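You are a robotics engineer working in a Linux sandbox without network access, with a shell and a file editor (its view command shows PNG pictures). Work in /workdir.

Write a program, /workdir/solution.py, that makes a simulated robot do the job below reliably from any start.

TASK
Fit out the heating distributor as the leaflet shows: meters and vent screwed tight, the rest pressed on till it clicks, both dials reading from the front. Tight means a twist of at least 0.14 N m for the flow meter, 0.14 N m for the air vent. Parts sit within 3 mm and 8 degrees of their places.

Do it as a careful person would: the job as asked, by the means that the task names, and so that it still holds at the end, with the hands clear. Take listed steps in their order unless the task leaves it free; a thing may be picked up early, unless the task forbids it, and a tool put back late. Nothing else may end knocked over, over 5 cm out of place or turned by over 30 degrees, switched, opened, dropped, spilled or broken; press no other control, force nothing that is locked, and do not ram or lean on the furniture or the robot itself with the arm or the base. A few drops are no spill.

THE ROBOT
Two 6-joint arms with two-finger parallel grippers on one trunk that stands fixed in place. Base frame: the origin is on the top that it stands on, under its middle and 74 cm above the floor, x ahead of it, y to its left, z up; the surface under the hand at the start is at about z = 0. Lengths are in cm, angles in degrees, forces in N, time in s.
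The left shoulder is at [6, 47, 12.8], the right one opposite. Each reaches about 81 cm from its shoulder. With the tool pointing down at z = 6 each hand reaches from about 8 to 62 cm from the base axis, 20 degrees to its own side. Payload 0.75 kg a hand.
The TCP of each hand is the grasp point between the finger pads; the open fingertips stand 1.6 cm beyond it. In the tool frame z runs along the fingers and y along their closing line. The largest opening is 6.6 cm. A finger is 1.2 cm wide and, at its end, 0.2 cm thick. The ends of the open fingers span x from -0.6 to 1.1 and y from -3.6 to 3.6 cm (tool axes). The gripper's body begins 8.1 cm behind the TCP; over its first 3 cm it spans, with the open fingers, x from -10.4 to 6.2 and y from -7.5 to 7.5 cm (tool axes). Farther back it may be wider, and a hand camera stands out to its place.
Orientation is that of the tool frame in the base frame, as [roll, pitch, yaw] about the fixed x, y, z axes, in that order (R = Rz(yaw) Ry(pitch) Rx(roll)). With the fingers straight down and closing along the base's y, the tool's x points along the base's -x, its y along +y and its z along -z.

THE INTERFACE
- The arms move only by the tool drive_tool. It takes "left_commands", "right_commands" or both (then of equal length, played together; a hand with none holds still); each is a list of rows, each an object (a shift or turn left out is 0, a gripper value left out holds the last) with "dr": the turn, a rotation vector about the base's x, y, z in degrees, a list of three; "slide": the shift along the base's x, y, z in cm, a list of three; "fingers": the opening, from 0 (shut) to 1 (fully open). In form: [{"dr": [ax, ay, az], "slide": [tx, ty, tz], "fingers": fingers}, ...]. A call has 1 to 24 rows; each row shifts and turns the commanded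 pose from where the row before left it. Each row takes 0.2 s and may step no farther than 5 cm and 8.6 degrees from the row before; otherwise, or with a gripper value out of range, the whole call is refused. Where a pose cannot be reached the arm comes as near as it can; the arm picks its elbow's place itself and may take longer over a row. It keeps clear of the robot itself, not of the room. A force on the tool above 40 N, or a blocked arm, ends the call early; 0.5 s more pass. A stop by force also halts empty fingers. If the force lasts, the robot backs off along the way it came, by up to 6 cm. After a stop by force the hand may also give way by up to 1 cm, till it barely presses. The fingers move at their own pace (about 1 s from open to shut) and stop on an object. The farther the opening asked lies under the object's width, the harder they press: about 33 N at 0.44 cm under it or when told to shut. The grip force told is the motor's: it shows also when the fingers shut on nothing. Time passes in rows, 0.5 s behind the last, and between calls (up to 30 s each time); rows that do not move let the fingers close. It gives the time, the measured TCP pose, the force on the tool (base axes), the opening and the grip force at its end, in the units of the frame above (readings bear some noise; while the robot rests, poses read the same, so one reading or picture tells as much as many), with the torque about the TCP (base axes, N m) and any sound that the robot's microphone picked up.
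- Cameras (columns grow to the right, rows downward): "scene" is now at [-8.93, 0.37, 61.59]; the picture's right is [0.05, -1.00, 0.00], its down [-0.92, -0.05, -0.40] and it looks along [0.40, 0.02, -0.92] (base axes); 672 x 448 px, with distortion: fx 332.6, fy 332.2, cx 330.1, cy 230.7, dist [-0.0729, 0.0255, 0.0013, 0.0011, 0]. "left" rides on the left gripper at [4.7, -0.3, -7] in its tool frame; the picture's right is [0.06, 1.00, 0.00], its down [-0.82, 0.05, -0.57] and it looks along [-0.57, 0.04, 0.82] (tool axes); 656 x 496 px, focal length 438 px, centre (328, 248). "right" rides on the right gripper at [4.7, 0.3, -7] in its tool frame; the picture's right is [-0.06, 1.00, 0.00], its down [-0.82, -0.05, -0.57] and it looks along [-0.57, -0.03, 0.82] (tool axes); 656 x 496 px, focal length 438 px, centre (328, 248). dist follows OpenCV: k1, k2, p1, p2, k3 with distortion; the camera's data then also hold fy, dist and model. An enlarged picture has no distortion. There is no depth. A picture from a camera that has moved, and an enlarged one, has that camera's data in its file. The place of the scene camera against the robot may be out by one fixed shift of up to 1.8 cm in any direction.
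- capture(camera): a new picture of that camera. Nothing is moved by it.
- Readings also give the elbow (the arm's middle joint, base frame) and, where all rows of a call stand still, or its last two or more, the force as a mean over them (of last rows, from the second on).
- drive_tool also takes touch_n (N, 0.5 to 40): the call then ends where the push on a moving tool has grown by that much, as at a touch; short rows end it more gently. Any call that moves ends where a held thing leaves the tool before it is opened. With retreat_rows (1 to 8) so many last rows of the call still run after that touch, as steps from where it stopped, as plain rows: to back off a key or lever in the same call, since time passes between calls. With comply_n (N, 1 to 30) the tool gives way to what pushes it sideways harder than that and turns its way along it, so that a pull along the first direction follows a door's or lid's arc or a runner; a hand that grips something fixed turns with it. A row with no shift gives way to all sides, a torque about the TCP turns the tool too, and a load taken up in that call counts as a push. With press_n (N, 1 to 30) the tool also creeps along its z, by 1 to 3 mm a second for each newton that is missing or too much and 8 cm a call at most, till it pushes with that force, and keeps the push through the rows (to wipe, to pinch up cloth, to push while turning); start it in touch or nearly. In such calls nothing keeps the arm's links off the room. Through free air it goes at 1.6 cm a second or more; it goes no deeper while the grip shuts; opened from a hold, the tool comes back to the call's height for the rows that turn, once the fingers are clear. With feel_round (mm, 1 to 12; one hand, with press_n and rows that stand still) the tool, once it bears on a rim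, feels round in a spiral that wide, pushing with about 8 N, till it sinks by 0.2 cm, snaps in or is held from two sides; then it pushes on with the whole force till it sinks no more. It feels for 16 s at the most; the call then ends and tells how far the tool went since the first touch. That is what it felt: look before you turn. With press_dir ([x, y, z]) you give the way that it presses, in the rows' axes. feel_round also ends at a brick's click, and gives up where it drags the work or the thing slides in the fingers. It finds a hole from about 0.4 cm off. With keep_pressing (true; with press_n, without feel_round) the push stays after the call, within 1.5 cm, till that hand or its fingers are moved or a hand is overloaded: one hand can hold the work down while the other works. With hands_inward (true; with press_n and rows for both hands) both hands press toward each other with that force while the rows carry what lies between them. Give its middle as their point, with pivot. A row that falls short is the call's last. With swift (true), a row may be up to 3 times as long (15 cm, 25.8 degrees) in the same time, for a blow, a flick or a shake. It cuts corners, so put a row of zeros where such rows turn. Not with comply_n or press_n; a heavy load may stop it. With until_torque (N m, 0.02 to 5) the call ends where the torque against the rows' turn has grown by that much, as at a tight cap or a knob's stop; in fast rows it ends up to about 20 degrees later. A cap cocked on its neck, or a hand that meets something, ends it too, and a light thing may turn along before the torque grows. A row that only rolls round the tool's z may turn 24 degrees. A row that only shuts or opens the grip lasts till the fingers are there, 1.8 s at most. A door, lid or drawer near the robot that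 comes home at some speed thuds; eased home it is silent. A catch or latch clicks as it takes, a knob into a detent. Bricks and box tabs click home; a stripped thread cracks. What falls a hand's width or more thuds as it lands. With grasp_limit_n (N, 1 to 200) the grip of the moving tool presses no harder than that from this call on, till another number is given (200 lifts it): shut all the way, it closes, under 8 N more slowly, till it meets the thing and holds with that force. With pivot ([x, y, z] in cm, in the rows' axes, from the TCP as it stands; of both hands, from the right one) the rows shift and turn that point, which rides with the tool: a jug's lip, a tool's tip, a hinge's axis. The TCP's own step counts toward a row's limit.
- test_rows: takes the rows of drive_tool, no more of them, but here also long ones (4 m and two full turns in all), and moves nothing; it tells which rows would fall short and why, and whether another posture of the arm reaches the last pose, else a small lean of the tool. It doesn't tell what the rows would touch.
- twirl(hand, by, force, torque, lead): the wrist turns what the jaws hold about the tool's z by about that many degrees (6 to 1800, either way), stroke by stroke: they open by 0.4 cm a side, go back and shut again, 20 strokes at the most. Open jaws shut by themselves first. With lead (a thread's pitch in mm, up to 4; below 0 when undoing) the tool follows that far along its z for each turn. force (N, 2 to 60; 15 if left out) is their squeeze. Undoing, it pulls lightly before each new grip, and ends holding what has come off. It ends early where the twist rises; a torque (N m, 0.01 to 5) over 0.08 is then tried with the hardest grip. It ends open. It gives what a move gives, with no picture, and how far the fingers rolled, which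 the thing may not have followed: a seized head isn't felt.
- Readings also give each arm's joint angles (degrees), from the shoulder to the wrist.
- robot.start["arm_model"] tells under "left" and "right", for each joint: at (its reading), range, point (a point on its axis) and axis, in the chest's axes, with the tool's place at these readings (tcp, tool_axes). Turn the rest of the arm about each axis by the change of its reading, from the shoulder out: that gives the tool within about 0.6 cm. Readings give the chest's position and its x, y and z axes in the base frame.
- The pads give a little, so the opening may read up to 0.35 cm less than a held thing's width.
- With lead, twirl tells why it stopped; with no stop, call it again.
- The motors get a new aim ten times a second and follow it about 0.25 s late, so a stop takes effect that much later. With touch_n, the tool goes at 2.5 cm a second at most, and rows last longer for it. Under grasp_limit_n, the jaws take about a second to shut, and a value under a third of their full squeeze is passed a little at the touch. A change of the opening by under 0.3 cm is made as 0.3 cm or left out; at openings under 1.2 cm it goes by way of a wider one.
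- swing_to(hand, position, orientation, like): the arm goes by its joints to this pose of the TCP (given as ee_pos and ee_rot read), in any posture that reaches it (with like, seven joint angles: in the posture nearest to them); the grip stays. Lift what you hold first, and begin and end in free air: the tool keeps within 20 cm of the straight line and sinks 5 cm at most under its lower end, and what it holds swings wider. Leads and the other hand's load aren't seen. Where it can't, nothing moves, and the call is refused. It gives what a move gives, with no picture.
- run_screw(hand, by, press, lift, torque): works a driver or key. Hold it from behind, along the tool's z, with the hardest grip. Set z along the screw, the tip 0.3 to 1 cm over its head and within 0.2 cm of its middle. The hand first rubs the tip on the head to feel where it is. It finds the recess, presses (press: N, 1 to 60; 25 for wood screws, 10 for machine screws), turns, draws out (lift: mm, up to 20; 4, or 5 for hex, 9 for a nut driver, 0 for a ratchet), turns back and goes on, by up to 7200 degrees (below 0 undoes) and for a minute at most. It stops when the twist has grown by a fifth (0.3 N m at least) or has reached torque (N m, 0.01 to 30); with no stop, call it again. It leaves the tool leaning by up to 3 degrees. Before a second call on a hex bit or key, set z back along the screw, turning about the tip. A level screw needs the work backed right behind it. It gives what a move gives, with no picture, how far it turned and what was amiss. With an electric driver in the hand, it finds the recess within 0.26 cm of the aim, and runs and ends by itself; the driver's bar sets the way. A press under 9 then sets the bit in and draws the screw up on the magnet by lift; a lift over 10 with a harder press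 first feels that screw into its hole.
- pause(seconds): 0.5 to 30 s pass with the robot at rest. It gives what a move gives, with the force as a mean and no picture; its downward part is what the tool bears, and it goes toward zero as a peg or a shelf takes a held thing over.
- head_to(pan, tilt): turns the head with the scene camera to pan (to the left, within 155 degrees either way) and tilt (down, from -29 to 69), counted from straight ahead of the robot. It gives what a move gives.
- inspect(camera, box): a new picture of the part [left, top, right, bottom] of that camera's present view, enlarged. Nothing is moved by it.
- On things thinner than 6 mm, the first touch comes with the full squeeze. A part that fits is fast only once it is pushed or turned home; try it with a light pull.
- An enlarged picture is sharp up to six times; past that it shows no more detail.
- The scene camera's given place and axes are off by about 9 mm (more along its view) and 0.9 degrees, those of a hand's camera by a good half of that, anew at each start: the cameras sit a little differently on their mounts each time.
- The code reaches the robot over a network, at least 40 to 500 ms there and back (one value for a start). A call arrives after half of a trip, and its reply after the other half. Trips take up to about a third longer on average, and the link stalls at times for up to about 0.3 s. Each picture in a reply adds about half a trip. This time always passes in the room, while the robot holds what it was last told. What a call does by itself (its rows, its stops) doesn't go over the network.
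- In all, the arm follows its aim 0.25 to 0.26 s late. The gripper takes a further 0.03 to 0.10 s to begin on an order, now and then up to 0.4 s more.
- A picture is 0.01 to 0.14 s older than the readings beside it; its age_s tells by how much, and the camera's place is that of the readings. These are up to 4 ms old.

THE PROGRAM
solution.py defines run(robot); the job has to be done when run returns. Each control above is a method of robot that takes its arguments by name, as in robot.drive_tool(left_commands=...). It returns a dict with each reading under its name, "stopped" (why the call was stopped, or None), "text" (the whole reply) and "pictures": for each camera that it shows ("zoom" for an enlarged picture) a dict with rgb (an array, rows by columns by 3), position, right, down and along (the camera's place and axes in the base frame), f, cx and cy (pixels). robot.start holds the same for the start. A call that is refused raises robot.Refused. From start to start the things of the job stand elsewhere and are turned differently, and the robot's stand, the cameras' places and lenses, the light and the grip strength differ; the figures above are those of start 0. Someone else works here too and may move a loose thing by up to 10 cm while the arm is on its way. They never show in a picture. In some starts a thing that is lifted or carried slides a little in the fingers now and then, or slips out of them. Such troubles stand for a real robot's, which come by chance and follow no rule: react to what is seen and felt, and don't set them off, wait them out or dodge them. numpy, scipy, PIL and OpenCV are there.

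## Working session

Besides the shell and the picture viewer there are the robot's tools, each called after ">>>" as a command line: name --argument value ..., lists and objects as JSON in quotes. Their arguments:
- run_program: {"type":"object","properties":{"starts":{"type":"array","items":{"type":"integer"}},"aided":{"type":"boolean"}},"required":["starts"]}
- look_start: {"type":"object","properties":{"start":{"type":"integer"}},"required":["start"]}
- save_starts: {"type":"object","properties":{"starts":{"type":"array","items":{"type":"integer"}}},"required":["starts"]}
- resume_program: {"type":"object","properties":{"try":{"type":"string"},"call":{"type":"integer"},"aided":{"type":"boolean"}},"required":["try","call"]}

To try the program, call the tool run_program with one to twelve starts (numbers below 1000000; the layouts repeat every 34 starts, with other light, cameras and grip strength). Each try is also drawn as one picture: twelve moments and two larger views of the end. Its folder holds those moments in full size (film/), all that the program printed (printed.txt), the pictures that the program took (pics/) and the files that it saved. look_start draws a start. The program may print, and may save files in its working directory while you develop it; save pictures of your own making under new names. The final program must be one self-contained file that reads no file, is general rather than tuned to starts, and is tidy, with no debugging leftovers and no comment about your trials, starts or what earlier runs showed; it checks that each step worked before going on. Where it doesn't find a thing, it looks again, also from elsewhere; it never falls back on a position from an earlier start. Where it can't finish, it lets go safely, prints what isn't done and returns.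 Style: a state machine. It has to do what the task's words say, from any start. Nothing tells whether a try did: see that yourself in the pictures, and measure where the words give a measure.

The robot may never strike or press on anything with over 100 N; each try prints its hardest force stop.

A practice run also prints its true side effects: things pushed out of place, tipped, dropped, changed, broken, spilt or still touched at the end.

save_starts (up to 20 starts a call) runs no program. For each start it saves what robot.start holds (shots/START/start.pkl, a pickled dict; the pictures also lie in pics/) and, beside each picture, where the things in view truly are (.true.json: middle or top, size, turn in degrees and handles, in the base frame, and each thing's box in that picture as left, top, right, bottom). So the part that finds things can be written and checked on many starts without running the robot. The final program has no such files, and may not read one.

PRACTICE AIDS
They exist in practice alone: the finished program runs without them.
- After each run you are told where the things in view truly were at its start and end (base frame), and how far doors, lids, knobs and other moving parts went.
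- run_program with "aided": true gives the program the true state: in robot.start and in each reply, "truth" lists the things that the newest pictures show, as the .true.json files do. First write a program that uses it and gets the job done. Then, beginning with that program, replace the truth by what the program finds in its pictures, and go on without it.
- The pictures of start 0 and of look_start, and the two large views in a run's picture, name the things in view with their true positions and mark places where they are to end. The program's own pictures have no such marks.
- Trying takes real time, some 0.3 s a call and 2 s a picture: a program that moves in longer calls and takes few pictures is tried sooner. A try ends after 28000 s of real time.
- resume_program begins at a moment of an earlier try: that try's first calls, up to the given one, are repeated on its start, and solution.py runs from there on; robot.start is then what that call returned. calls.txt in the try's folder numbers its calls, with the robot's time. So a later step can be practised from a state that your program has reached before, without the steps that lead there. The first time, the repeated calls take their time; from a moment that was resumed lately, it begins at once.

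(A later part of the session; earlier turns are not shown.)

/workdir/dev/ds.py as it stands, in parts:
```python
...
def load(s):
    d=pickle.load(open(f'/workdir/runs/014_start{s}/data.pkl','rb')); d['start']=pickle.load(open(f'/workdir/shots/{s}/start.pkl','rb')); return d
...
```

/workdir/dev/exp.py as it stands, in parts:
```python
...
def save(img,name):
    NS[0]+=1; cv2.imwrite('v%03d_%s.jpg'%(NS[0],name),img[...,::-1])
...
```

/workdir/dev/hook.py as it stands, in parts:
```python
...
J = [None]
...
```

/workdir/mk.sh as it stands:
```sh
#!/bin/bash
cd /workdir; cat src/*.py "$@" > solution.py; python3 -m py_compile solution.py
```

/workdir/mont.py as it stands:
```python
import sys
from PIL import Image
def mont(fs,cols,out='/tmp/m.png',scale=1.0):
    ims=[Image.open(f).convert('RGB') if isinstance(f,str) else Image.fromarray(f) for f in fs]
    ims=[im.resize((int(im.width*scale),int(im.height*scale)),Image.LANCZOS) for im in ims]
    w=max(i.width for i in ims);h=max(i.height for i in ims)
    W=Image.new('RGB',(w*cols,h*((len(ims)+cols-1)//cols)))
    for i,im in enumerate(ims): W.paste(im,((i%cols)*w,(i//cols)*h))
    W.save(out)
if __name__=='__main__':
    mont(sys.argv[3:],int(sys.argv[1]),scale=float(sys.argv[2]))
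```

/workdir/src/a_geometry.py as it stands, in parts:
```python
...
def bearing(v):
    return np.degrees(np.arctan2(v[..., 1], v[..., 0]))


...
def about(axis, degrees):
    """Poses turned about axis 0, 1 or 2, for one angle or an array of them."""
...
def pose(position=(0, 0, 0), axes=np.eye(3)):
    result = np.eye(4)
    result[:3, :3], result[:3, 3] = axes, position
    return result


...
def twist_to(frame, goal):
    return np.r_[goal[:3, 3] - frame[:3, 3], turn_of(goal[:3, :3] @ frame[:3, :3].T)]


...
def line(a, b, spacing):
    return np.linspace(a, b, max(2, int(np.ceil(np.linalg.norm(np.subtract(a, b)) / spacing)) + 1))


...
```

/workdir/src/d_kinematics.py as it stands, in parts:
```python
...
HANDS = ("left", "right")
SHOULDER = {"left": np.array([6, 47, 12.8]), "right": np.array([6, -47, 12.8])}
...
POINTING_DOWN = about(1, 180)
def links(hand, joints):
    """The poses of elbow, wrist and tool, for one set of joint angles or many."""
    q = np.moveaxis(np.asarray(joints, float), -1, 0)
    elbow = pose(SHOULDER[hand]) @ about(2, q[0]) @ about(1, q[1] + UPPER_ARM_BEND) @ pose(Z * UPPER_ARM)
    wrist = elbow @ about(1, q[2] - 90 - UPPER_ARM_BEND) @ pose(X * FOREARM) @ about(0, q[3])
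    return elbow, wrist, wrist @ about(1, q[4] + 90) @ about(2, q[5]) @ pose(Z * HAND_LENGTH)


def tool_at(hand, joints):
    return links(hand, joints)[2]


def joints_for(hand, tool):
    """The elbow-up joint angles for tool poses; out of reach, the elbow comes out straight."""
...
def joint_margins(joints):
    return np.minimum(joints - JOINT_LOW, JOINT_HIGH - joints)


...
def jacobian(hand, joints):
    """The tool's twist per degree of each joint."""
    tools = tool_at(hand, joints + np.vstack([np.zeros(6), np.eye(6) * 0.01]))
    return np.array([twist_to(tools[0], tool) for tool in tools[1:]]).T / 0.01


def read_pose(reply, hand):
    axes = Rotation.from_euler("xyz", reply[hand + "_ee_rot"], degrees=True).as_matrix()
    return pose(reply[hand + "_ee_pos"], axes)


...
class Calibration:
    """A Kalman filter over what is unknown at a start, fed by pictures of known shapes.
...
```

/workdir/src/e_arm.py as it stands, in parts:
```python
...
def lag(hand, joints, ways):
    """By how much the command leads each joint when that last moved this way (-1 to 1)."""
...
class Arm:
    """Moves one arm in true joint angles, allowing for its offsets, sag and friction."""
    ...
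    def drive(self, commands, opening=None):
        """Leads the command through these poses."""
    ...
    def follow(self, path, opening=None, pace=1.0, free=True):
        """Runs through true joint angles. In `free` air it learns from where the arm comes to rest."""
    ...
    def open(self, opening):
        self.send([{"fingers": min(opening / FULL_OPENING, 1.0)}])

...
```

```bash
cd /workdir && W=175 ./L 15 3 370 412 | grep -v "^CHOOSE\|settle" | head -24; cd runs/015_start2; ls v15[012]* v05[34]*; python3 ../../mont.py 3 0.6 v1509.jpg v151[3-8].jpg v1521.jpg v0544.jpg v1468.jpg | tail -1
```

```text
 shut #380 tool moved [-0.07 0.06 -0.04 0.07 0.11 -0.5] F [1.7, 2.1, 7.8] T [0.01, 0.15, 0.04] w 2.70/15
 sweep 290>210 turned 640 off [-0.03 0.02 0.07] F [-6.5, -6.3, -4.2] T [-0.03, 0.13, 0.05] w 2.70/16
 sweep 210>130 turned 720 off [0.03 0.03 0.08] F [-5.9, -5.0, -6.4] T [0.24, -0.2, 0.04] w 2.70/16
 sweep 130>50 turned 800 off [0.06 -0.01 0.08] F [9.5, 7.3, 5.2] T [-0.38, 0.16, 0.1] w 2.70/16
 sweep 50>-30 turned 880 off [0.05 -0.05 0.08] F [7.7, 5.6, 4.4] T [-0.14, 0.29, 0.03] w 2.70/16
 shut #392 tool moved [0.05 -0.12 -0.16 -0.22 0.04 -0.1] F [4.7, 3.6, 11.7] T [-0.29, 0.28, 0.04] w 2.73/16
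 sweep 290>260 turned 960 off [-0.01 0.02 0.12] F [-0.2, 0.0, 1.2] T [-0.37, 0.31, 0.08] w 2.73/16
 sweep 260>230 turned 990 off [0.01 0.03 0.11] F [-2.9, -3.7, -0.4] T [-0.43, 0.26, 0.06] w 2.73/15
 sweep 230>200 turned 1020 off [0.02 0.05 0.1] F [-7.7, -8.7, -4.8] T [0.28, -0.06, 0.02] w 2.73/15
 sweep 200>170 turned 1050 off [0.03 0.02 0.13] F [-7.8, -7.3, -4.4] T [0.25, -0.1, 0.23] w 2.73/15
 sweep 170>158 turned 1080 off [0.04 0. 0.17] F [-4.6, -6.6, -1.3] T [0.27, -0.05, 0.29] w 2.70/15
 spot #400 True sup 0.75 agr 0.78 shr 1.00 moved [-0.04 -0.02 -0.44] 0 tilt 0 seat [0.02 -0.01 0.09] TRUE [-0. 0.11 -0.03] tilt 0 yaw -54.0 z [7.8, 13.8]
APPROACH #400 t792 cpu22 ('lock collar', 3) right sb0.0 at [47.1 17.54 1.8] tilt 0 cost 5.4 left slant 5 open 4.5
 spot #403 True sup 0.76 agr 0.99 shr 1.00 moved [-0.02 -0.05 0.14] 0 tilt 0 TRUE [-0.02 0.12 -0.04] tilt 0 yaw -68.0 z [1.2, 2.5]
PICK #403 t800 cpu22 ('lock collar', 3) left sb0.0 at [47.09 17.49 1.94] tilt 0 cost 5.2 left slant 5 open 4.5
 spot #405 True sup 0.75 agr 0.98 shr 1.00 moved [0.01 0. 0.08] 0 tilt 0 TRUE [-0.03 0.12 -0.12] tilt 0 yaw -68.0 z [1.2, 2.5]
 shut #408 tool moved [-0.47 -0.31 -0.16 -0.59 0.68 -0.46] F [4.1, -5.1, 10.5] T [0.32, 0.45, -0.03] w 3.19/33
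 hold #410 True sup 0.65 agr 0.93 shr 1.00 moved [0.16 0.02 -0.2] turn 2.4 grip [0.44 0.02 0.95] w 3.16 TRUE [-0.03 0.08 -0.1] tilt 3 yaw -77.0 z [4.5, 6.0]
CARRY #410 t807 cpu22 ('lock collar', 3) left sb0.0
PUT_AWAY #410 t807 cpu22 ('lock collar', 3) left sb0.0
MISHAP #410 put_away no place to set the lock collar down
RECOVER #410 t807 cpu22 ('lock collar', 3) left sb2.0
 hold #412 True sup 0.69 agr 0.92 shr 1.00 moved [-0. 0. 0.] turn 0.7 grip [0.44 0.02 0.95] w 3.16 TRUE [-0.02 0.18 -0.11] tilt 3 yaw -77.0 z [11.2, 12.7]
PUT_AWAY #412 t809 cpu23 ('lock collar', 3) left sb2.0
v0531.jpg
v0533.jpg
v0544.jpg
v1506.jpg
v1509.jpg
v1516.jpg
v1521.jpg
```

View /tmp/m.png

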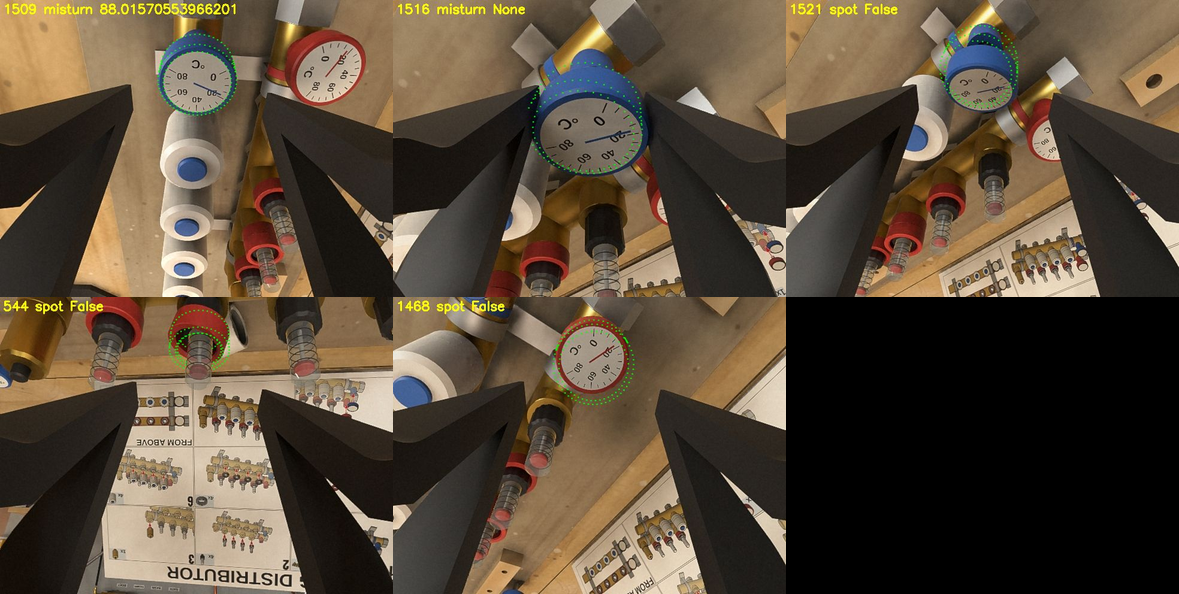

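```bash
cd /workdir && grep -n "#14[34][0-9] \|#53[4-9] \|#54[0-3] \|#40[6-8] " runs/015_start2/log.txt runs/015_start3/log.txt | cut -c1-330 | head -20; echo; cat runs/015_start*/log.txt | grep "drive_tool" | sed -E 's/ *#[0-9]+ drive_tool//; s/[-0-9.]+/N/g' | cut -c1-200 | sort | uniq -c | sort -rn | head -12; sed -n 1440,1450p runs/015_start2/calls.txt
```

```text
runs/015_start2/log.txt:575:   spot #406 True sup 0.69 agr 0.87 shr 1.00 moved [-0.09  0.13  0.18] 0 tilt 0  TRUE [-0.1   0.03 -0.11] tilt 0 yaw -90.0 z [2.2, 8.2]
runs/015_start2/log.txt:576:PICK #406 t660 cpu28 ('air vent', 0) right sb0.0 at [ 41.85 -42.02   5.31] tilt 0 cost 2.3 right slant 0 open 3.9
runs/015_start2/log.txt:577:  #407 drive_tool right joints allow a turn about the tool's z of: [170.0, -170.0]
runs/015_start2/log.txt:578:   spot #408 True sup 0.67 agr 0.89 shr 1.00 moved [0.01 0.01 0.02] 0 tilt 0  TRUE [-0.11  0.03 -0.12] tilt 0 yaw -90.0 z [2.2, 8.2]
runs/015_start2/log.txt:769:  #534 drive_tool left joints allow a turn about the tool's z of: [230.0, -110.0]
runs/015_start2/log.txt:770:  #535 drive_tool left joints allow a turn about the tool's z of: [230.0, -110.0]
runs/015_start2/log.txt:771:  #536 drive_tool left joints allow a turn about the tool's z of: [230.0, -110.0]
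runs/015_start2/log.txt:772:  #537 drive_tool left joints allow a turn about the tool's z of: [230.0, -110.0]
runs/015_start2/log.txt:773:  #538 drive_tool left joints allow a turn about the tool's z of: [230.0, -110.0]
runs/015_start2/log.txt:775:  #539 drive_tool left joints allow a turn about the tool's z of: [230.0, -110.0]
runs/015_start2/log.txt:778:  #540 drive_tool left joints allow a turn about the tool's z of: [230.0, -110.0]
runs/015_start2/log.txt:779:  #541 drive_tool left joints allow a turn about the tool's z of: [230.0, -110.0]
runs/015_start2/log.txt:781:  #542 drive_tool left joints allow a turn about the tool's z of: [230.0, -110.0]
runs/015_start2/log.txt:782:  #543 drive_tool left joints allow a turn about the tool's z of: [230.0, -110.0]
runs/015_start2/log.txt:2078:  #1430 drive_tool right joints allow a turn about the tool's z of: [170.0, -170.0]
runs/015_start2/log.txt:2079:  #1431 drive_tool right joints allow a turn about the tool's z of: [170.0, -170.0]
runs/015_start2/log.txt:2081:  #1432 drive_tool right joints allow a turn about the tool's z of: [170.0, -170.0]
runs/015_start2/log.txt:2082:   shut #1432 tool moved [ 0.01 -0.    0.02  0.   -0.    0.  ] F [2.8, -0.3, -0.1] T [-0.03, 0.14, 0.01] w 3.82/33
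runs/015_start2/log.txt:2083:  #1433 drive_tool right joints allow a turn about the tool's z of: [170.0, -170.0]
runs/015_start2/log.txt:2084:   hold #1434 True sup 0.91 agr 0.95 shr 1.00 moved [-0.01 -0.01 -0.02] turn 0.8 grip [ 0.16 -0.02  0.88] w 3.82 

   1047  right joints allow a turn about the tool's z of: [N, N]
    671  left joints allow a turn about the tool's z of: [N, N]
      7  right joints allow a turn about the tool's z of: [N, N]|heard: snap
      7  left joints allow a turn about the tool's z of: [N, N]|heard: snap
      6  right joints allow a turn about the tool's z of: [N, N]|stopped in row N (right hand): the force on the tool passed its limit at N N (the readings are from after the stop); the commanded pose is now 
      3  left joints allow a turn about the tool's z of: [N, N]|heard: snap|stopped in row N (left hand): the force on the tool passed its limit at N N (the readings are from after the stop); the commanded po
      2  left joints allow a turn about the tool's z of: [N, N]|heard: pop
      1  left joints allow a turn about the tool's z of: [N, N]|stopped in row N (left hand): the force on the tool passed its limit at N N (the readings are from after the stop); the commanded pose is now th
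      1  left joints allow a turn about the tool's z of: [N, N]|heard: pop|stopped in row N (left hand): the force on the tool passed its limit at N N (the readings are from after the stop); the commanded pos
1440 1774.9 s drive_tool
1441 1775.6 s drive_tool
1442 1776.5 s drive_tool
1443 1777.2 s drive_tool
1444 1778.0 s drive_tool
1445 1779.0 s drive_tool
1446 1781.5 s drive_tool
1447 1782.7 s drive_tool
1448 1783.5 s drive_tool
1449 1784.4 s drive_tool
1450 1785.9 s drive_tool
```

```bash
cd /workdir && grep -m1 -o "the commanded pose is now.*" runs/015_start2/log.txt; cat > dev/x4.py <<'E'
def run(robot):
    import pickle
    rng = np.random.default_rng(int(robot.start['pictures']['left']['rgb'].sum()) % 1000)
    hand = HANDS[rng.integers(2)]; side = 1 if hand == 'left' else -1
    cal = Calibration(robot.start); arm = Arm(robot, hand, cal); out = []
    note = arm.note
    last = [robot.start]
    def note2(r): note(r); last[0] = r
    arm.note = note2
    arm.command = pose(read_pose(robot.start, hand)[:3, 3] + 0.32 * Z) @ POINTING_DOWN
    def rec(tag):
        r = last[0]; out.append((hand, tag, joints_for(hand, arm.command), arm.read.copy(), np.r_[r[hand + '_force'], r[hand + '_torque']]))
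    rec(0)
    for k in range(34):
        while True:
            p = np.array([rng.uniform(18, 44), side * rng.uniform(-14, 30), rng.uniform(17, 24)])
            T = pose(p) @ about(2, bearing(p - SHOULDER[hand]) + rng.uniform(-40, 40)) @ about(1, -rng.uniform(-5, 50)) @ POINTING_DOWN @ about(2, rng.uniform(-100, 100))
            q = joints_for(hand, T)
            if joint_margins(q).min() > 6: break
        try:
            arm.follow([q], free=False); rec(1)
            for i in range(8):
                ways = rng.choice([-1, 1], 6); d = ways * np.abs(rng.normal(0, [0.3, 0.4, 0.7, 0.6, 0.6, 0.6]) * rng.choice([0.4, 1, 2]))
                goal = arm.read + d; c = joints_for(hand, arm.command); c2 = goal + lag(hand, goal, ways * 1.15); n = rng.choice([1, 1, 3])
                arm.drive([tool_at(hand, x) for x in np.linspace(c, c2, n + 1)[1:]]); rec(1 + n)
        except Mishap as m:
            print(m); rec(-1)
    pickle.dump(out, open('data.pkl', 'wb'))
E
./mk.sh dev/x4.py
```

```text
the commanded pose is now the measured one
```

>>> run_program --starts '[0,2,3,5]'

```text
start 0: the program ran to its end; ended at 351 s after 306 calls; force stops 0; side effects: none; picture: runs/016_start0/film.png
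truly, at the start (base frame, cm): heating distributor middle [30.1, 6.0, 5.5], turned -91.0 degrees; flow meter middle [41.0, 43.7, 4.8], turned -91.0 degrees; flow meter middle [41.0, 38.1, 4.8], turned -91.0 degrees; flow meter middle [40.9, 32.5, 4.8], turned -91.0 degrees; flow meter middle [41.8, 23.5, 2.4], turned -156.0 degrees; air vent middle [40.2, -32.0, 5.2], turned -91.0 degrees; lock collar middle [34.2, 28.8, 1.9], turned -91.0 degrees; lock collar middle [34.4, 37.7, 1.9], turned -168.0 degrees; lock collar middle [48.7, 33.0, 0.7], turned -121.0 degrees; lock collar middle [26.7, 37.5, 1.9], turned 94.0 degrees; adaptor ring middle [46.0, 40.2, 1.8], turned -30.0 degrees; adaptor ring middle [28.6, 45.9, 1.8], turned -29.0 degrees; adaptor ring middle [22.8, 45.6, 1.8], turned 105.0 degrees; adaptor ring middle [21.8, 29.4, 1.8], turned -26.0 degrees; actuator head middle [42.0, -1.6, 3.2], turned 43.0 degrees; actuator head middle [31.1, -26.1, 3.2], turned -117.0 degrees
truly, at the end (base frame, cm): heating distributor middle [30.1, 6.0, 5.5], turned -91.0 degrees; flow meter middle [41.0, 43.7, 4.8], turned -91.0 degrees; flow meter middle [41.0, 38.1, 4.8], turned -91.0 degrees; flow meter middle [40.9, 32.5, 4.8], turned -91.0 degrees; flow meter middle [41.8, 23.5, 2.4], turned -156.0 degrees; air vent middle [40.2, -32.0, 5.2], turned -91.0 degrees; lock collar middle [34.2, 28.8, 1.9], turned -91.0 degrees; lock collar middle [34.4, 37.7, 1.9], turned -168.0 degrees; lock collar middle [48.7, 33.0, 0.7], turned -121.0 degrees; lock collar middle [26.7, 37.5, 1.9], turned 94.0 degrees; adaptor ring middle [46.0, 40.2, 1.8], turned -30.0 degrees; adaptor ring middle [28.6, 45.9, 1.8], turned -29.0 degrees; adaptor ring middle [22.8, 45.6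, 1.8], turned 105.0 degrees; adaptor ring middle [21.8, 29.4, 1.8], turned -26.0 degrees; actuator head middle [42.0, -1.6, 3.2], turned 43.0 degrees; actuator head middle [31.1, -26.1, 3.2], turned -117.0 degrees

start 2: the program ran to its end; ended at 344 s after 307 calls; force stops 0; side effects: none; picture: runs/016_start2/film.png
truly, at the start (base frame, cm): heating distributor middle [31.5, -4.4, 5.5], turned -90.0 degrees; flow meter middle [42.2, 40.0, 1.2], turned 115.0 degrees; flow meter middle [42.0, 27.9, 4.8], turned -90.0 degrees; flow meter middle [42.0, 22.3, 4.8], turned -90.0 degrees; flow meter middle [42.1, 12.1, 2.4], turned -74.0 degrees; air vent middle [42.0, -42.2, 5.2], turned -90.0 degrees; lock collar middle [35.3, 18.5, 1.9], turned -90.0 degrees; lock collar middle [47.9, 30.7, 1.6], turned -119.0 degrees; lock collar middle [35.3, 34.6, 1.9], turned 57.0 degrees; lock collar middle [28.7, 18.5, 1.9], turned -90.0 degrees; adaptor ring middle [49.3, 21.4, 0.6], turned -162.0 degrees; adaptor ring middle [34.1, 28.0, 1.8], turned 167.0 degrees; adaptor ring middle [16.7, 24.4, 1.3], turned -88.0 degrees; adaptor ring middle [21.6, 34.8, 1.8], turned -13.0 degrees; actuator head middle [43.0, -8.0, 3.2], turned 27.0 degrees; actuator head middle [33.7, -42.0, 3.2], turned 21.0 degrees
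truly, at the end (base frame, cm): heating distributor middle [31.5, -4.4, 5.5], turned -90.0 degrees; flow meter middle [42.2, 40.0, 1.2], turned 115.0 degrees; flow meter middle [42.0, 27.9, 4.8], turned -90.0 degrees; flow meter middle [42.0, 22.3, 4.8], turned -90.0 degrees; flow meter middle [42.1, 12.1, 2.4], turned -74.0 degrees; air vent middle [42.0, -42.2, 5.2], turned -90.0 degrees; lock collar middle [35.3, 18.5, 1.9], turned -90.0 degrees; lock collar middle [47.9, 30.7, 1.6], turned -119.0 degrees; lock collar middle [35.3, 34.6, 1.9], turned 57.0 degrees; lock collar middle [28.7, 18.5, 1.9], turned -90.0 degrees; adaptor ring middle [49.3, 21.4, 0.6], turned -162.0 degrees; adaptor ring middle [34.1, 28.0, 1.8], turned 167.0 degrees; adaptor ring middle [16.7, 24.4, 1.3], turned -88.0 degrees; adaptor ring middle [21.6, 34.8, 1.8], turned -13.0 degrees; actuator head middle [43.0, -8.0, 3.2], turned 27.0 degrees; actuator head middle [33.7, -42.0, 3.2], turned 21.0 degrees

start 3: the program ran to its end; ended at 403 s after 298 calls; force stops 1, the hardest at 40 N; side effects: none; picture: runs/016_start3/film.png
truly, at the start (base frame, cm): heating distributor middle [31.5, -5.4, 5.5], turned -90.0 degrees; flow meter middle [41.9, 32.5, 4.8], turned -90.0 degrees; flow meter middle [41.9, 26.9, 4.8], turned -90.0 degrees; flow meter middle [41.9, 21.3, 4.8], turned -90.0 degrees; flow meter middle [41.9, 15.7, 4.8], turned -90.0 degrees; air vent middle [42.0, -43.2, 5.2], turned -90.0 degrees; lock collar middle [27.3, 23.0, 1.9], turned -62.0 degrees; lock collar middle [47.9, 30.2, 1.5], turned -179.0 degrees; lock collar middle [47.0, 17.6, 1.9], turned -68.0 degrees; lock collar middle [37.1, 32.0, 1.9], turned 30.0 degrees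; adaptor ring middle [34.0, 26.1, 1.8], turned 27.0 degrees; adaptor ring middle [27.6, 30.1, 1.8], turned 5.0 degrees; adaptor ring middle [18.3, 19.2, 1.8], turned -173.0 degrees; adaptor ring middle [18.8, 33.2, 1.8], turned 96.0 degrees; actuator head middle [46.1, -16.2, 3.2], turned -76.0 degrees; actuator head middle [30.8, -42.7, 3.2], turned 99.0 degrees
truly, at the end (base frame, cm): heating distributor middle [31.5, -5.4, 5.5], turned -90.0 degrees; flow meter middle [41.9, 32.5, 4.8], turned -90.0 degrees; flow meter middle [41.9, 26.9, 4.8], turned -90.0 degrees; flow meter middle [41.9, 21.3, 4.8], turned -90.0 degrees; flow meter middle [41.9, 15.7, 4.8], turned -90.0 degrees; air vent middle [42.0, -43.2, 5.2], turned -90.0 degrees; lock collar middle [27.3, 23.0, 1.9], turned -62.0 degrees; lock collar middle [47.9, 30.2, 1.5], turned -179.0 degrees; lock collar middle [47.0, 17.6, 1.9], turned -68.0 degrees; lock collar middle [37.1, 32.0, 1.9], turned 30.0 degrees; adaptor ring middle [34.0, 26.1, 1.8], turned 27.0 degrees; adaptor ring middle [27.6, 30.1, 1.8], turned 5.0 degrees; adaptor ring middle [18.3, 19.2, 1.8], turned -173.0 degrees; adaptor ring middle [18.8, 33.2, 1.8], turned 96.0 degrees; actuator head middle [46.1, -16.2, 3.2], turned -76.0 degrees; actuator head middle [30.8, -42.7, 3.2], turned 99.0 degrees
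stopped in row 13 (right hand): the force on the tool passed its limit at 40 N (the readings are from after the stop) (hand on the other arm); the commanded pose is now the measured one

start 5: the program ran to its end; ended at 449 s after 306 calls; force stops 0; side effects: none; picture: runs/016_start5/film.png
truly, at the start (base frame, cm): heating distributor middle [30.9, 5.9, 5.5], turned -91.0 degrees; flow meter middle [42.1, 43.6, 4.8], turned -91.0 degrees; flow meter middle [42.0, 38.0, 4.8], turned -91.0 degrees; flow meter middle [41.9, 32.4, 4.8], turned -91.0 degrees; flow meter middle [42.7, 15.7, 2.4], turned -76.0 degrees; air vent middle [40.7, -32.1, 5.2], turned -91.0 degrees; lock collar middle [35.2, 28.7, 1.9], turned -91.0 degrees; lock collar middle [48.8, 37.4, 1.2], turned -76.0 degrees; lock collar middle [35.4, 42.3, 1.9], turned -91.0 degrees; lock collar middle [28.6, 28.8, 1.9], turned -91.0 degrees; adaptor ring middle [37.7, 37.5, 1.8], turned 98.0 degrees; adaptor ring middle [29.9, 45.2, 1.8], turned 179.0 degrees; adaptor ring middle [19.5, 42.2, 1.8], turned -175.0 degrees; adaptor ring middle [16.2, 34.5, 1.1], turned 23.0 degrees; actuator head middle [44.5, -12.5, 3.2], turned 68.0 degrees; actuator head middle [35.5, -34.6, 3.2], turned -98.0 degrees
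truly, at the end (base frame, cm): heating distributor middle [30.9, 5.9, 5.5], turned -91.0 degrees; flow meter middle [42.1, 43.6, 4.8], turned -91.0 degrees; flow meter middle [42.0, 38.0, 4.8], turned -91.0 degrees; flow meter middle [41.9, 32.4, 4.8], turned -91.0 degrees; flow meter middle [42.7, 15.7, 2.4], turned -76.0 degrees; air vent middle [40.7, -32.1, 5.2], turned -91.0 degrees; lock collar middle [35.2, 28.7, 1.9], turned -91.0 degrees; lock collar middle [48.8, 37.4, 1.2], turned -76.0 degrees; lock collar middle [35.4, 42.3, 1.9], turned -91.0 degrees; lock collar middle [28.6, 28.8, 1.9], turned -91.0 degrees; adaptor ring middle [37.7, 37.5, 1.8], turned 98.0 degrees; adaptor ring middle [29.9, 45.2, 1.8], turned 179.0 degrees; adaptor ring middle [19.5, 42.2, 1.8], turned -175.0 degrees; adaptor ring middle [16.2, 34.5, 1.1], turned 23.0 degrees; actuator head middle [44.5, -12.5, 3.2], turned 68.0 degrees; actuator head middle [35.5, -34.6, 3.2], turned -98.0 degrees
```

```bash
cd /workdir && cat > dev/fric2.py <<'E'
from lib import *
from scipy.optimize import least_squares
from PIL import Image,ImageDraw
def loads(hand,q):
    e,w,t=links(hand,q); out=about(2,q[0])[:3,0]; hm=w[:3,3]*.55+t[:3,3]*.45; S=SHOULDER[hand]; E=e[:3,3]; W=w[:3,3]
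    return np.array([(E-S)@out,(W-E)@out,(t[:3,3]-W)@out])/100, w[:3,:2].T@np.cross(t[:3,2],Z)
D=[]
for s in (0,2,3,5):
    H=pickle.load(open(f'/workdir/runs/016_start{s}/data.pkl','rb'))
    for a,b in zip(H,H[1:]):
        if b[1]<0: break
        hand,tag,c,q,F=b; J=jacobian(hand,q); tau=np.degrees(J[:3].T@F[:3])/100+J[3:].T@F[3:]
        l,h=loads(hand,q); D.append(np.r_[s,tag,c-q,q-a[3],tau,l,h,q,c-a[2]])
D=np.array(D); S,tag,LAG,MV,TAU,L,Hh,Q,DC=D[:,0],D[:,1],D[:,2:8],D[:,8:14],D[:,14:20],D[:,20:23],D[:,23:25],D[:,25:31],D[:,31:37]
if __name__=='__main__':
  for j in range(6):
    feats=L if j==1 else L[:,1:] if j==2 else Hh[:,:1] if j==3 else Hh[:,1:] if j==4 else L[:,:0]
    A=np.c_[TAU[:,j],feats,(S[:,None]==[0,2,3,5])]; z=np.linalg.lstsq(A,LAG[:,j],rcond=None)[0]
    print(j,'lag~tau: kp',np.degrees(1/z[0]).round(1),z[1:].round(2),'res',(LAG[:,j]-A@z).std().round(3))
    for nm,m0 in (('big',tag==1),('small',tag>1)):
      for d in (1,-1):
        m=m0&(MV[:,j]*d>0.08); A=np.c_[np.ones(len(D)),feats][m]; z=np.linalg.lstsq(A,LAG[m,j],rcond=None)[0]; z2=np.linalg.lstsq(A,TAU[m,j],rcond=None)[0]
        print('    ',nm,d,m.sum(),'lag',z,'res %.2f'%(LAG[m,j]-A@z).std(),'tau',z2,'res %.2f'%(TAU[m,j]-A@z2).std())
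  W=Image.new('RGB',(6*260,2*260),'white'); dr=ImageDraw.Draw(W)
  for j in range(6):
    for r,(x,y,ra,rb) in enumerate([(MV[:,j],LAG[:,j],2,[1,4,3,1.5,1.5,1.5][j]),(L@[1,.7,.4]-.35,LAG[:,j],.3,[1,4,3,1.5,1.5,1.5][j])]):
        ox,oy=j*260+130,r*260+130; dr.line([ox-120,oy,ox+120,oy],'gray'); dr.line([ox,oy-120,ox,oy+120],'gray'); dr.text((ox-120,oy-125),f'j{j} x{ra} y{rb}','black')
        for a,b,s,mv in zip(x,y,S,MV[:,j]):
            if r and abs(mv)<.08: continue
            u,v=ox+np.clip(a/ra,-1,1)*120,oy-np.clip(b/rb,-1,1)*120; dr.ellipse([u-1,v-1,u+1,v+1],{0:'red',2:'blue',3:'green',5:'orange'}[s])
  W.save('/tmp/m.png')
E
cd dev; OMP_NUM_THREADS=1 python3 fric2.py
```

```text
0 lag~tau: kp -951.0 [-0.1  -0.1   0.07  0.01] res 0.206
     big 1 59 lag [0.1] res 0.21 tau [-0.1] res 0.70
     big -1 51 lag [-0.2] res 0.21 tau [0.34] res 0.68
     small 1 349 lag [0.02] res 0.20 tau [-0.36] res 0.60
     small -1 309 lag [-0.13] res 0.17 tau [0.29] res 0.68
1 lag~tau: kp -259.9 [-2.13 -2.82 -0.68  0.41  0.5   0.36  0.13] res 0.959
     big 1 55 lag [ 1.99 -0.95 -5.64 -0.18] res 0.26 tau [ 21.58   6.69 -68.15 -15.48] res 1.38
     big -1 56 lag [  1.64  -4.91 -10.15  -2.  ] res 0.22 tau [  5.02   1.87 -17.13   2.33] res 1.07
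     small 1 411 lag [ 0.62 -1.69 -1.01 -1.07] res 0.25 tau [-4.92 -1.36 16.02 -2.33] res 1.72
     small -1 406 lag [ 0.98 -4.79 -7.96 -0.87] res 0.36 tau [ 1.04  0.77 -0.82  7.23] res 1.77
2 lag~tau: kp -513.6 [-12.15  -0.96   2.89   3.36   3.63   3.21] res 0.365
     big 1 53 lag [ 1.42 -4.03 -0.89] res 0.36 tau [-4.26 -0.89  6.69] res 0.94
     big -1 57 lag [  2.99 -13.7   -0.99] res 0.49 tau [ 12.37 -25.59  -1.78] res 1.75
     small 1 408 lag [ 1.98 -7.18 -0.37] res 0.41 tau [  3.69 -22.67  -0.89] res 1.76
     small -1 381 lag [  5.24 -20.03  -1.02] res 0.47 tau [-2.21 17.86  1.18] res 1.94
3 lag~tau: kp -458.4 [ 0.51  0.18  0.27 -0.41 -0.05] res 0.373
     big 1 52 lag [0.35 0.54] res 0.45 tau [-0.06  0.32] res 0.29
     big -1 59 lag [-0.18  0.11] res 0.46 tau [-0.04 -0.07] res 0.30
     small 1 407 lag [0.02 0.69] res 0.44 tau [-0.03 -0.22] res 0.35
     small -1 411 lag [0.13 0.54] res 0.38 tau [ 0.07 -0.04] res 0.33
4 lag~tau: kp 53337.3 [ 0.34  0.06 -0.2  -0.43  0.13] res 0.391
     big 1 53 lag [0.28 0.2 ] res 0.48 tau [ 0.58 -1.76] res 3.14
     big -1 58 lag [-0.21  0.55] res 0.42 tau [-0.8  -1.45] res 2.70
     small 1 332 lag [0.01 0.4 ] res 0.46 tau [-0.17  0.28] res 2.27
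     small -1 454 lag [-0.11  0.24] res 0.36 tau [-0.39 -1.27] res 2.22
5 lag~tau: kp -26.0 [-0.23 -0.33  0.19  0.05] res 0.403
     big 1 55 lag [0.12] res 0.53 tau [-0.] res 0.05
     big -1 56 lag [-0.42] res 0.41 tau [0.] res 0.05
     small 1 447 lag [-0.2] res 0.47 tau [-0.01] res 0.05
     small -1 343 lag [-0.06] res 0.40 tau [0.01] res 0.05
```

View /tmp/m.png

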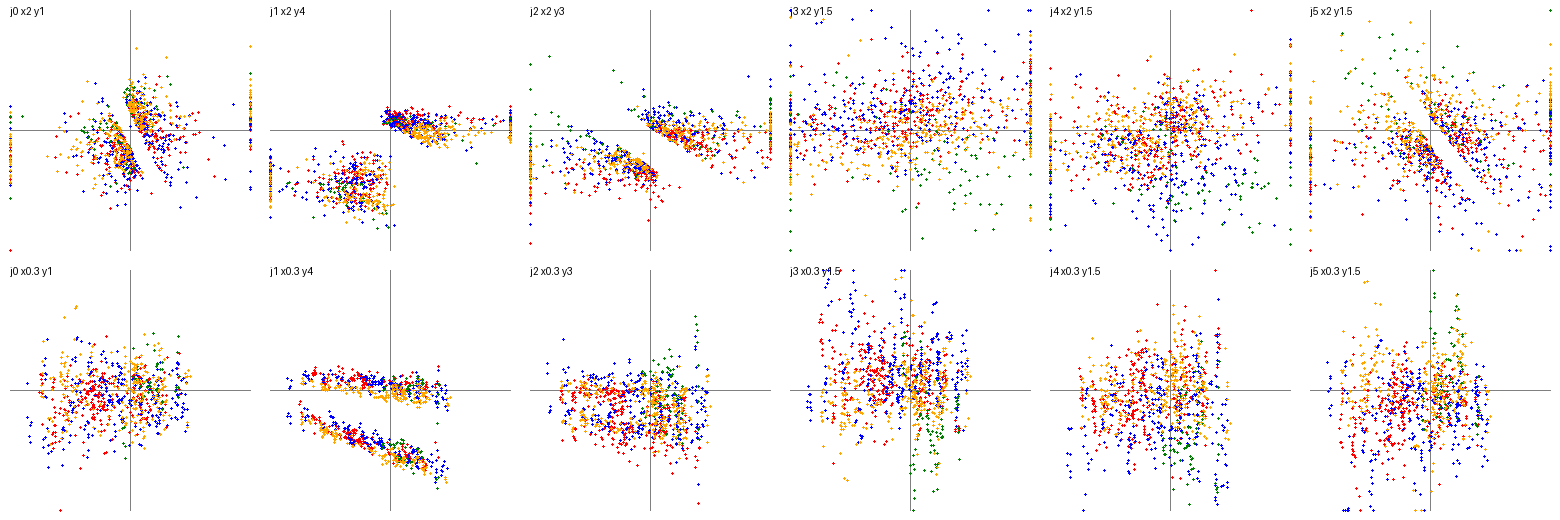

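```bash
cd /workdir/dev && cat > /tmp/f3.py <<'E'
import sys; sys.path.insert(0,'/workdir/dev')
from fric2 import *
W=Image.new('RGB',(1500,6*110),'white'); dr=ImageDraw.Draw(W)
for s,col in ((0,'red'),(2,'blue')):
    H=pickle.load(open(f'/workdir/runs/016_start{s}/data.pkl','rb')); R=[]
    for a,b in zip(H,H[1:]):
        hand,tag,c,q,F=b; ways=np.clip((c-a[2])/0.1,-1,1)
        R.append(twist_to(tool_at(hand,q+lag(hand,q,ways)),tool_at(hand,c)))
    R=np.array(R); print(s,'sd',R.std(0),'diff sd/1.41',np.diff(R,axis=0).std(0)/1.414, 'ac',[np.mean([np.corrcoef(R[k:,j],R[:-k,j])[0,1] for j in (0,1,3,4,5)]).round(2) for k in (1,2,3,4,6,9,18)])
    for j in range(6):
        dr.line([0,55+110*j,1500,55+110*j],'gray'); dr.line([(5*i,55+110*j-R[i,j]*(70 if j<3 else 40)) for i in range(len(R))],col)
for i in range(0,300,9): dr.line([5*i,0,5*i,660],'lightgray')
W.save('/tmp/m.png')
E
OMP_NUM_THREADS=1 python3 /tmp/f3.py
```

```text
0 sd [0.15 0.13 0.34 0.55 0.6  0.27] diff sd/1.41 [0.08 0.09 0.3  0.37 0.29 0.17] ac [np.float64(0.63), np.float64(0.54), np.float64(0.48), np.float64(0.43), np.float64(0.31), np.float64(0.13), np.float64(-0.04)]
2 sd [0.14 0.13 0.34 0.59 0.74 0.3 ] diff sd/1.41 [0.08 0.09 0.35 0.39 0.35 0.16] ac [np.float64(0.64), np.float64(0.57), np.float64(0.46), np.float64(0.38), np.float64(0.27), np.float64(0.05), np.float64(-0.07)]
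```

View /tmp/m.png

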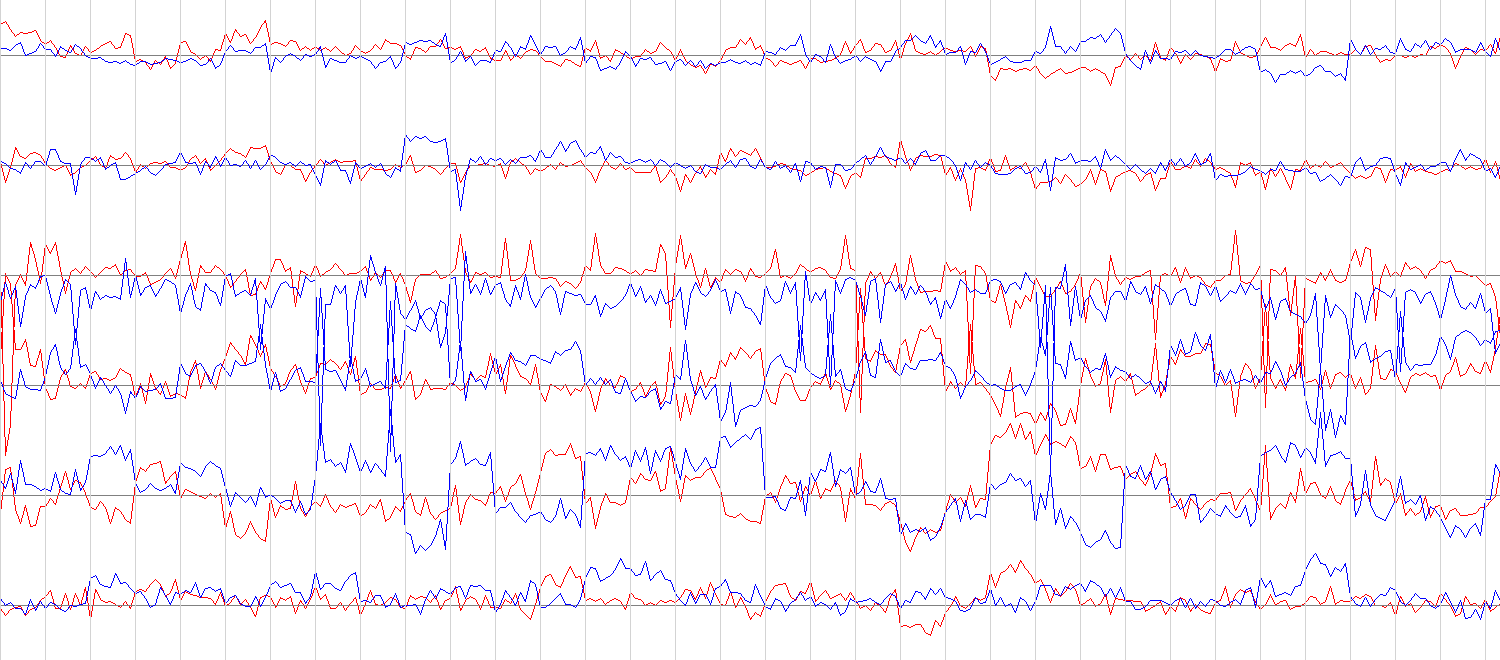

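```bash
cd /workdir/dev && cat > /tmp/f4.py <<'E'
import sys; sys.path.insert(0,'/workdir/dev')
from fric2 import *
blk=np.cumsum(tag==1); G=9.81*(0.8*.7*L[:,0]+.75*(L[:,0]+L[:,1]/2)+.7*(L[:,0]+L[:,1]+.45*L[:,2])); GE=9.81*(.75*L[:,1]/2+.7*(L[:,1]+.45*L[:,2]))
for j in range(6):
  for s in (0,2,3,5):
    m=(S==s)&(tag>1)&(np.abs(MV[:,j])>0.05)&(np.sign(MV[:,j])==np.sign(DC[:,j]))
    ld=G if j==1 else GE if j==2 else np.abs(Hh[:,0]) if j==3 else np.abs(Hh[:,1]) if j==4 else G
    sg=np.sign(MV[:,j]); B=(blk[:,None]==np.unique(blk[m]))
    # instrument: regress movement on the change of command
    A=np.c_[sg,sg*(ld-ld.mean()),B][m]; z=np.linalg.lstsq(A,LAG[m,j],rcond=None)[0]
    mid=B[m]@z[2:]; z2=np.polyfit(ld[m],mid,1)
    print(j,s,m.sum(),'half %.2f + %.3f*(ld-%.2f)'%(z[0],z[1],ld.mean()),'res %.2f'%(LAG[m,j]-A@z).std(),'mid',z2,'sd %.2f'%(mid-np.polyval(z2,ld[m])).std(), 'res by rows',[(LAG[m,j]-A@z)[tag[m]==t].std().round(2).item() for t in (2,4)],'slope on move %.2f'%np.polyfit(np.abs(DC[m,j]),((LAG[m,j]-A@z)*sg[m]),1)[0])
E
OMP_NUM_THREADS=1 python3 /tmp/f4.py
```

```text
0 0 203 half 0.12 + 0.011*(ld-5.04) res 0.09 mid [ 0.02 -0.17] sd 0.12 res by rows [0.1, 0.08] slope on move 0.10
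0 2 215 half 0.12 + 0.008*(ld-5.04) res 0.09 mid [ 0.02 -0.21] sd 0.18 res by rows [0.08, 0.1] slope on move 0.04
0 3 48 half 0.12 + 0.025*(ld-5.04) res 0.05 mid [ 0.12 -0.71] sd 0.14 res by rows [0.05, 0.06] slope on move 0.07
0 5 204 half 0.19 + 0.004*(ld-5.04) res 0.09 mid [-0.01  0.07] sd 0.11 res by rows [0.09, 0.08] slope on move 0.05
1 0 249 half 1.06 + 0.097*(ld-5.04) res 0.15 mid [-0.17  0.05] sd 0.14 res by rows [0.17, 0.12] slope on move 0.05
1 2 235 half 0.99 + 0.095*(ld-5.04) res 0.13 mid [-0.17  0.05] sd 0.15 res by rows [0.13, 0.12] slope on move 0.02
1 3 64 half 0.99 + 0.107*(ld-5.04) res 0.30 mid [-0.32  1.05] sd 0.26 res by rows [0.18, 0.44] slope on move 0.07
1 5 261 half 0.98 + 0.098*(ld-5.04) res 0.10 mid [-0.17 -0.22] sd 0.13 res by rows [0.1, 0.08] slope on move 0.03
2 0 216 half 0.46 + -0.318*(ld-3.33) res 0.17 mid [ 0.19 -1.39] sd 0.25 res by rows [0.18, 0.14] slope on move 0.04
2 2 230 half 0.43 + -0.128*(ld-3.33) res 0.22 mid [ 0.22 -1.06] sd 0.28 res by rows [0.23, 0.22] slope on move 0.05
2 3 61 half 0.30 + 0.671*(ld-3.33) res 0.39 mid [-2.46  8.13] sd 0.31 res by rows [0.4, 0.37] slope on move 0.21
2 5 241 half 0.40 + -0.007*(ld-3.33) res 0.15 mid [ 0.   -0.47] sd 0.19 res by rows [0.15, 0.15] slope on move 0.02
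3 0 233 half 0.20 + 0.728*(ld-0.19) res 0.19 mid [-0.07  0.19] sd 0.22 res by rows [0.18, 0.2] slope on move 0.07
3 2 242 half 0.10 + -0.141*(ld-0.19) res 0.19 mid [0.44 0.19] sd 0.39 res by rows [0.19, 0.18] slope on move 0.07
3 3 65 half 0.16 + 0.625*(ld-0.19) res 0.15 mid [ 0.04 -0.48] sd 0.54 res by rows [0.13, 0.19] slope on move 0.08
3 5 241 half 0.08 + -0.440*(ld-0.19) res 0.24 mid [-0.25 -0.01] sd 0.25 res by rows [0.24, 0.24] slope on move 0.11
4 0 231 half 0.21 + 0.038*(ld-0.31) res 0.19 mid [-0.29  0.07] sd 0.27 res by rows [0.21, 0.17] slope on move 0.11
4 2 217 half 0.20 + -0.037*(ld-0.31) res 0.18 mid [-0.44 -0.16] sd 0.39 res by rows [0.18, 0.19] slope on move 0.11
4 3 57 half 0.03 + 0.260*(ld-0.31) res 0.24 mid [ 0.79 -0.86] sd 0.33 res by rows [0.27, 0.18] slope on move 0.10
4 5 232 half 0.19 + 0.078*(ld-0.31) res 0.17 mid [-0.15  0.1 ] sd 0.19 res by rows [0.16, 0.18] slope on move 0.08
5 0 219 half 0.12 + 0.037*(ld-5.04) res 0.23 mid [ 0.03 -0.36] sd 0.20 res by rows [0.24, 0.21] slope on move 0.08
5 2 225 half 0.13 + 0.006*(ld-5.04) res 0.22 mid [ 0.07 -0.7 ] sd 0.41 res by rows [0.21, 0.25] slope on move 0.07
5 3 60 half 0.20 + -0.046*(ld-5.04) res 0.19 mid [-0.14  1.14] sd 0.46 res by rows [0.17, 0.22] slope on move 0.06
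5 5 206 half 0.15 + 0.022*(ld-5.04) res 0.21 mid [0.   0.05] sd 0.26 res by rows [0.22, 0.19] slope on move 0.10
```

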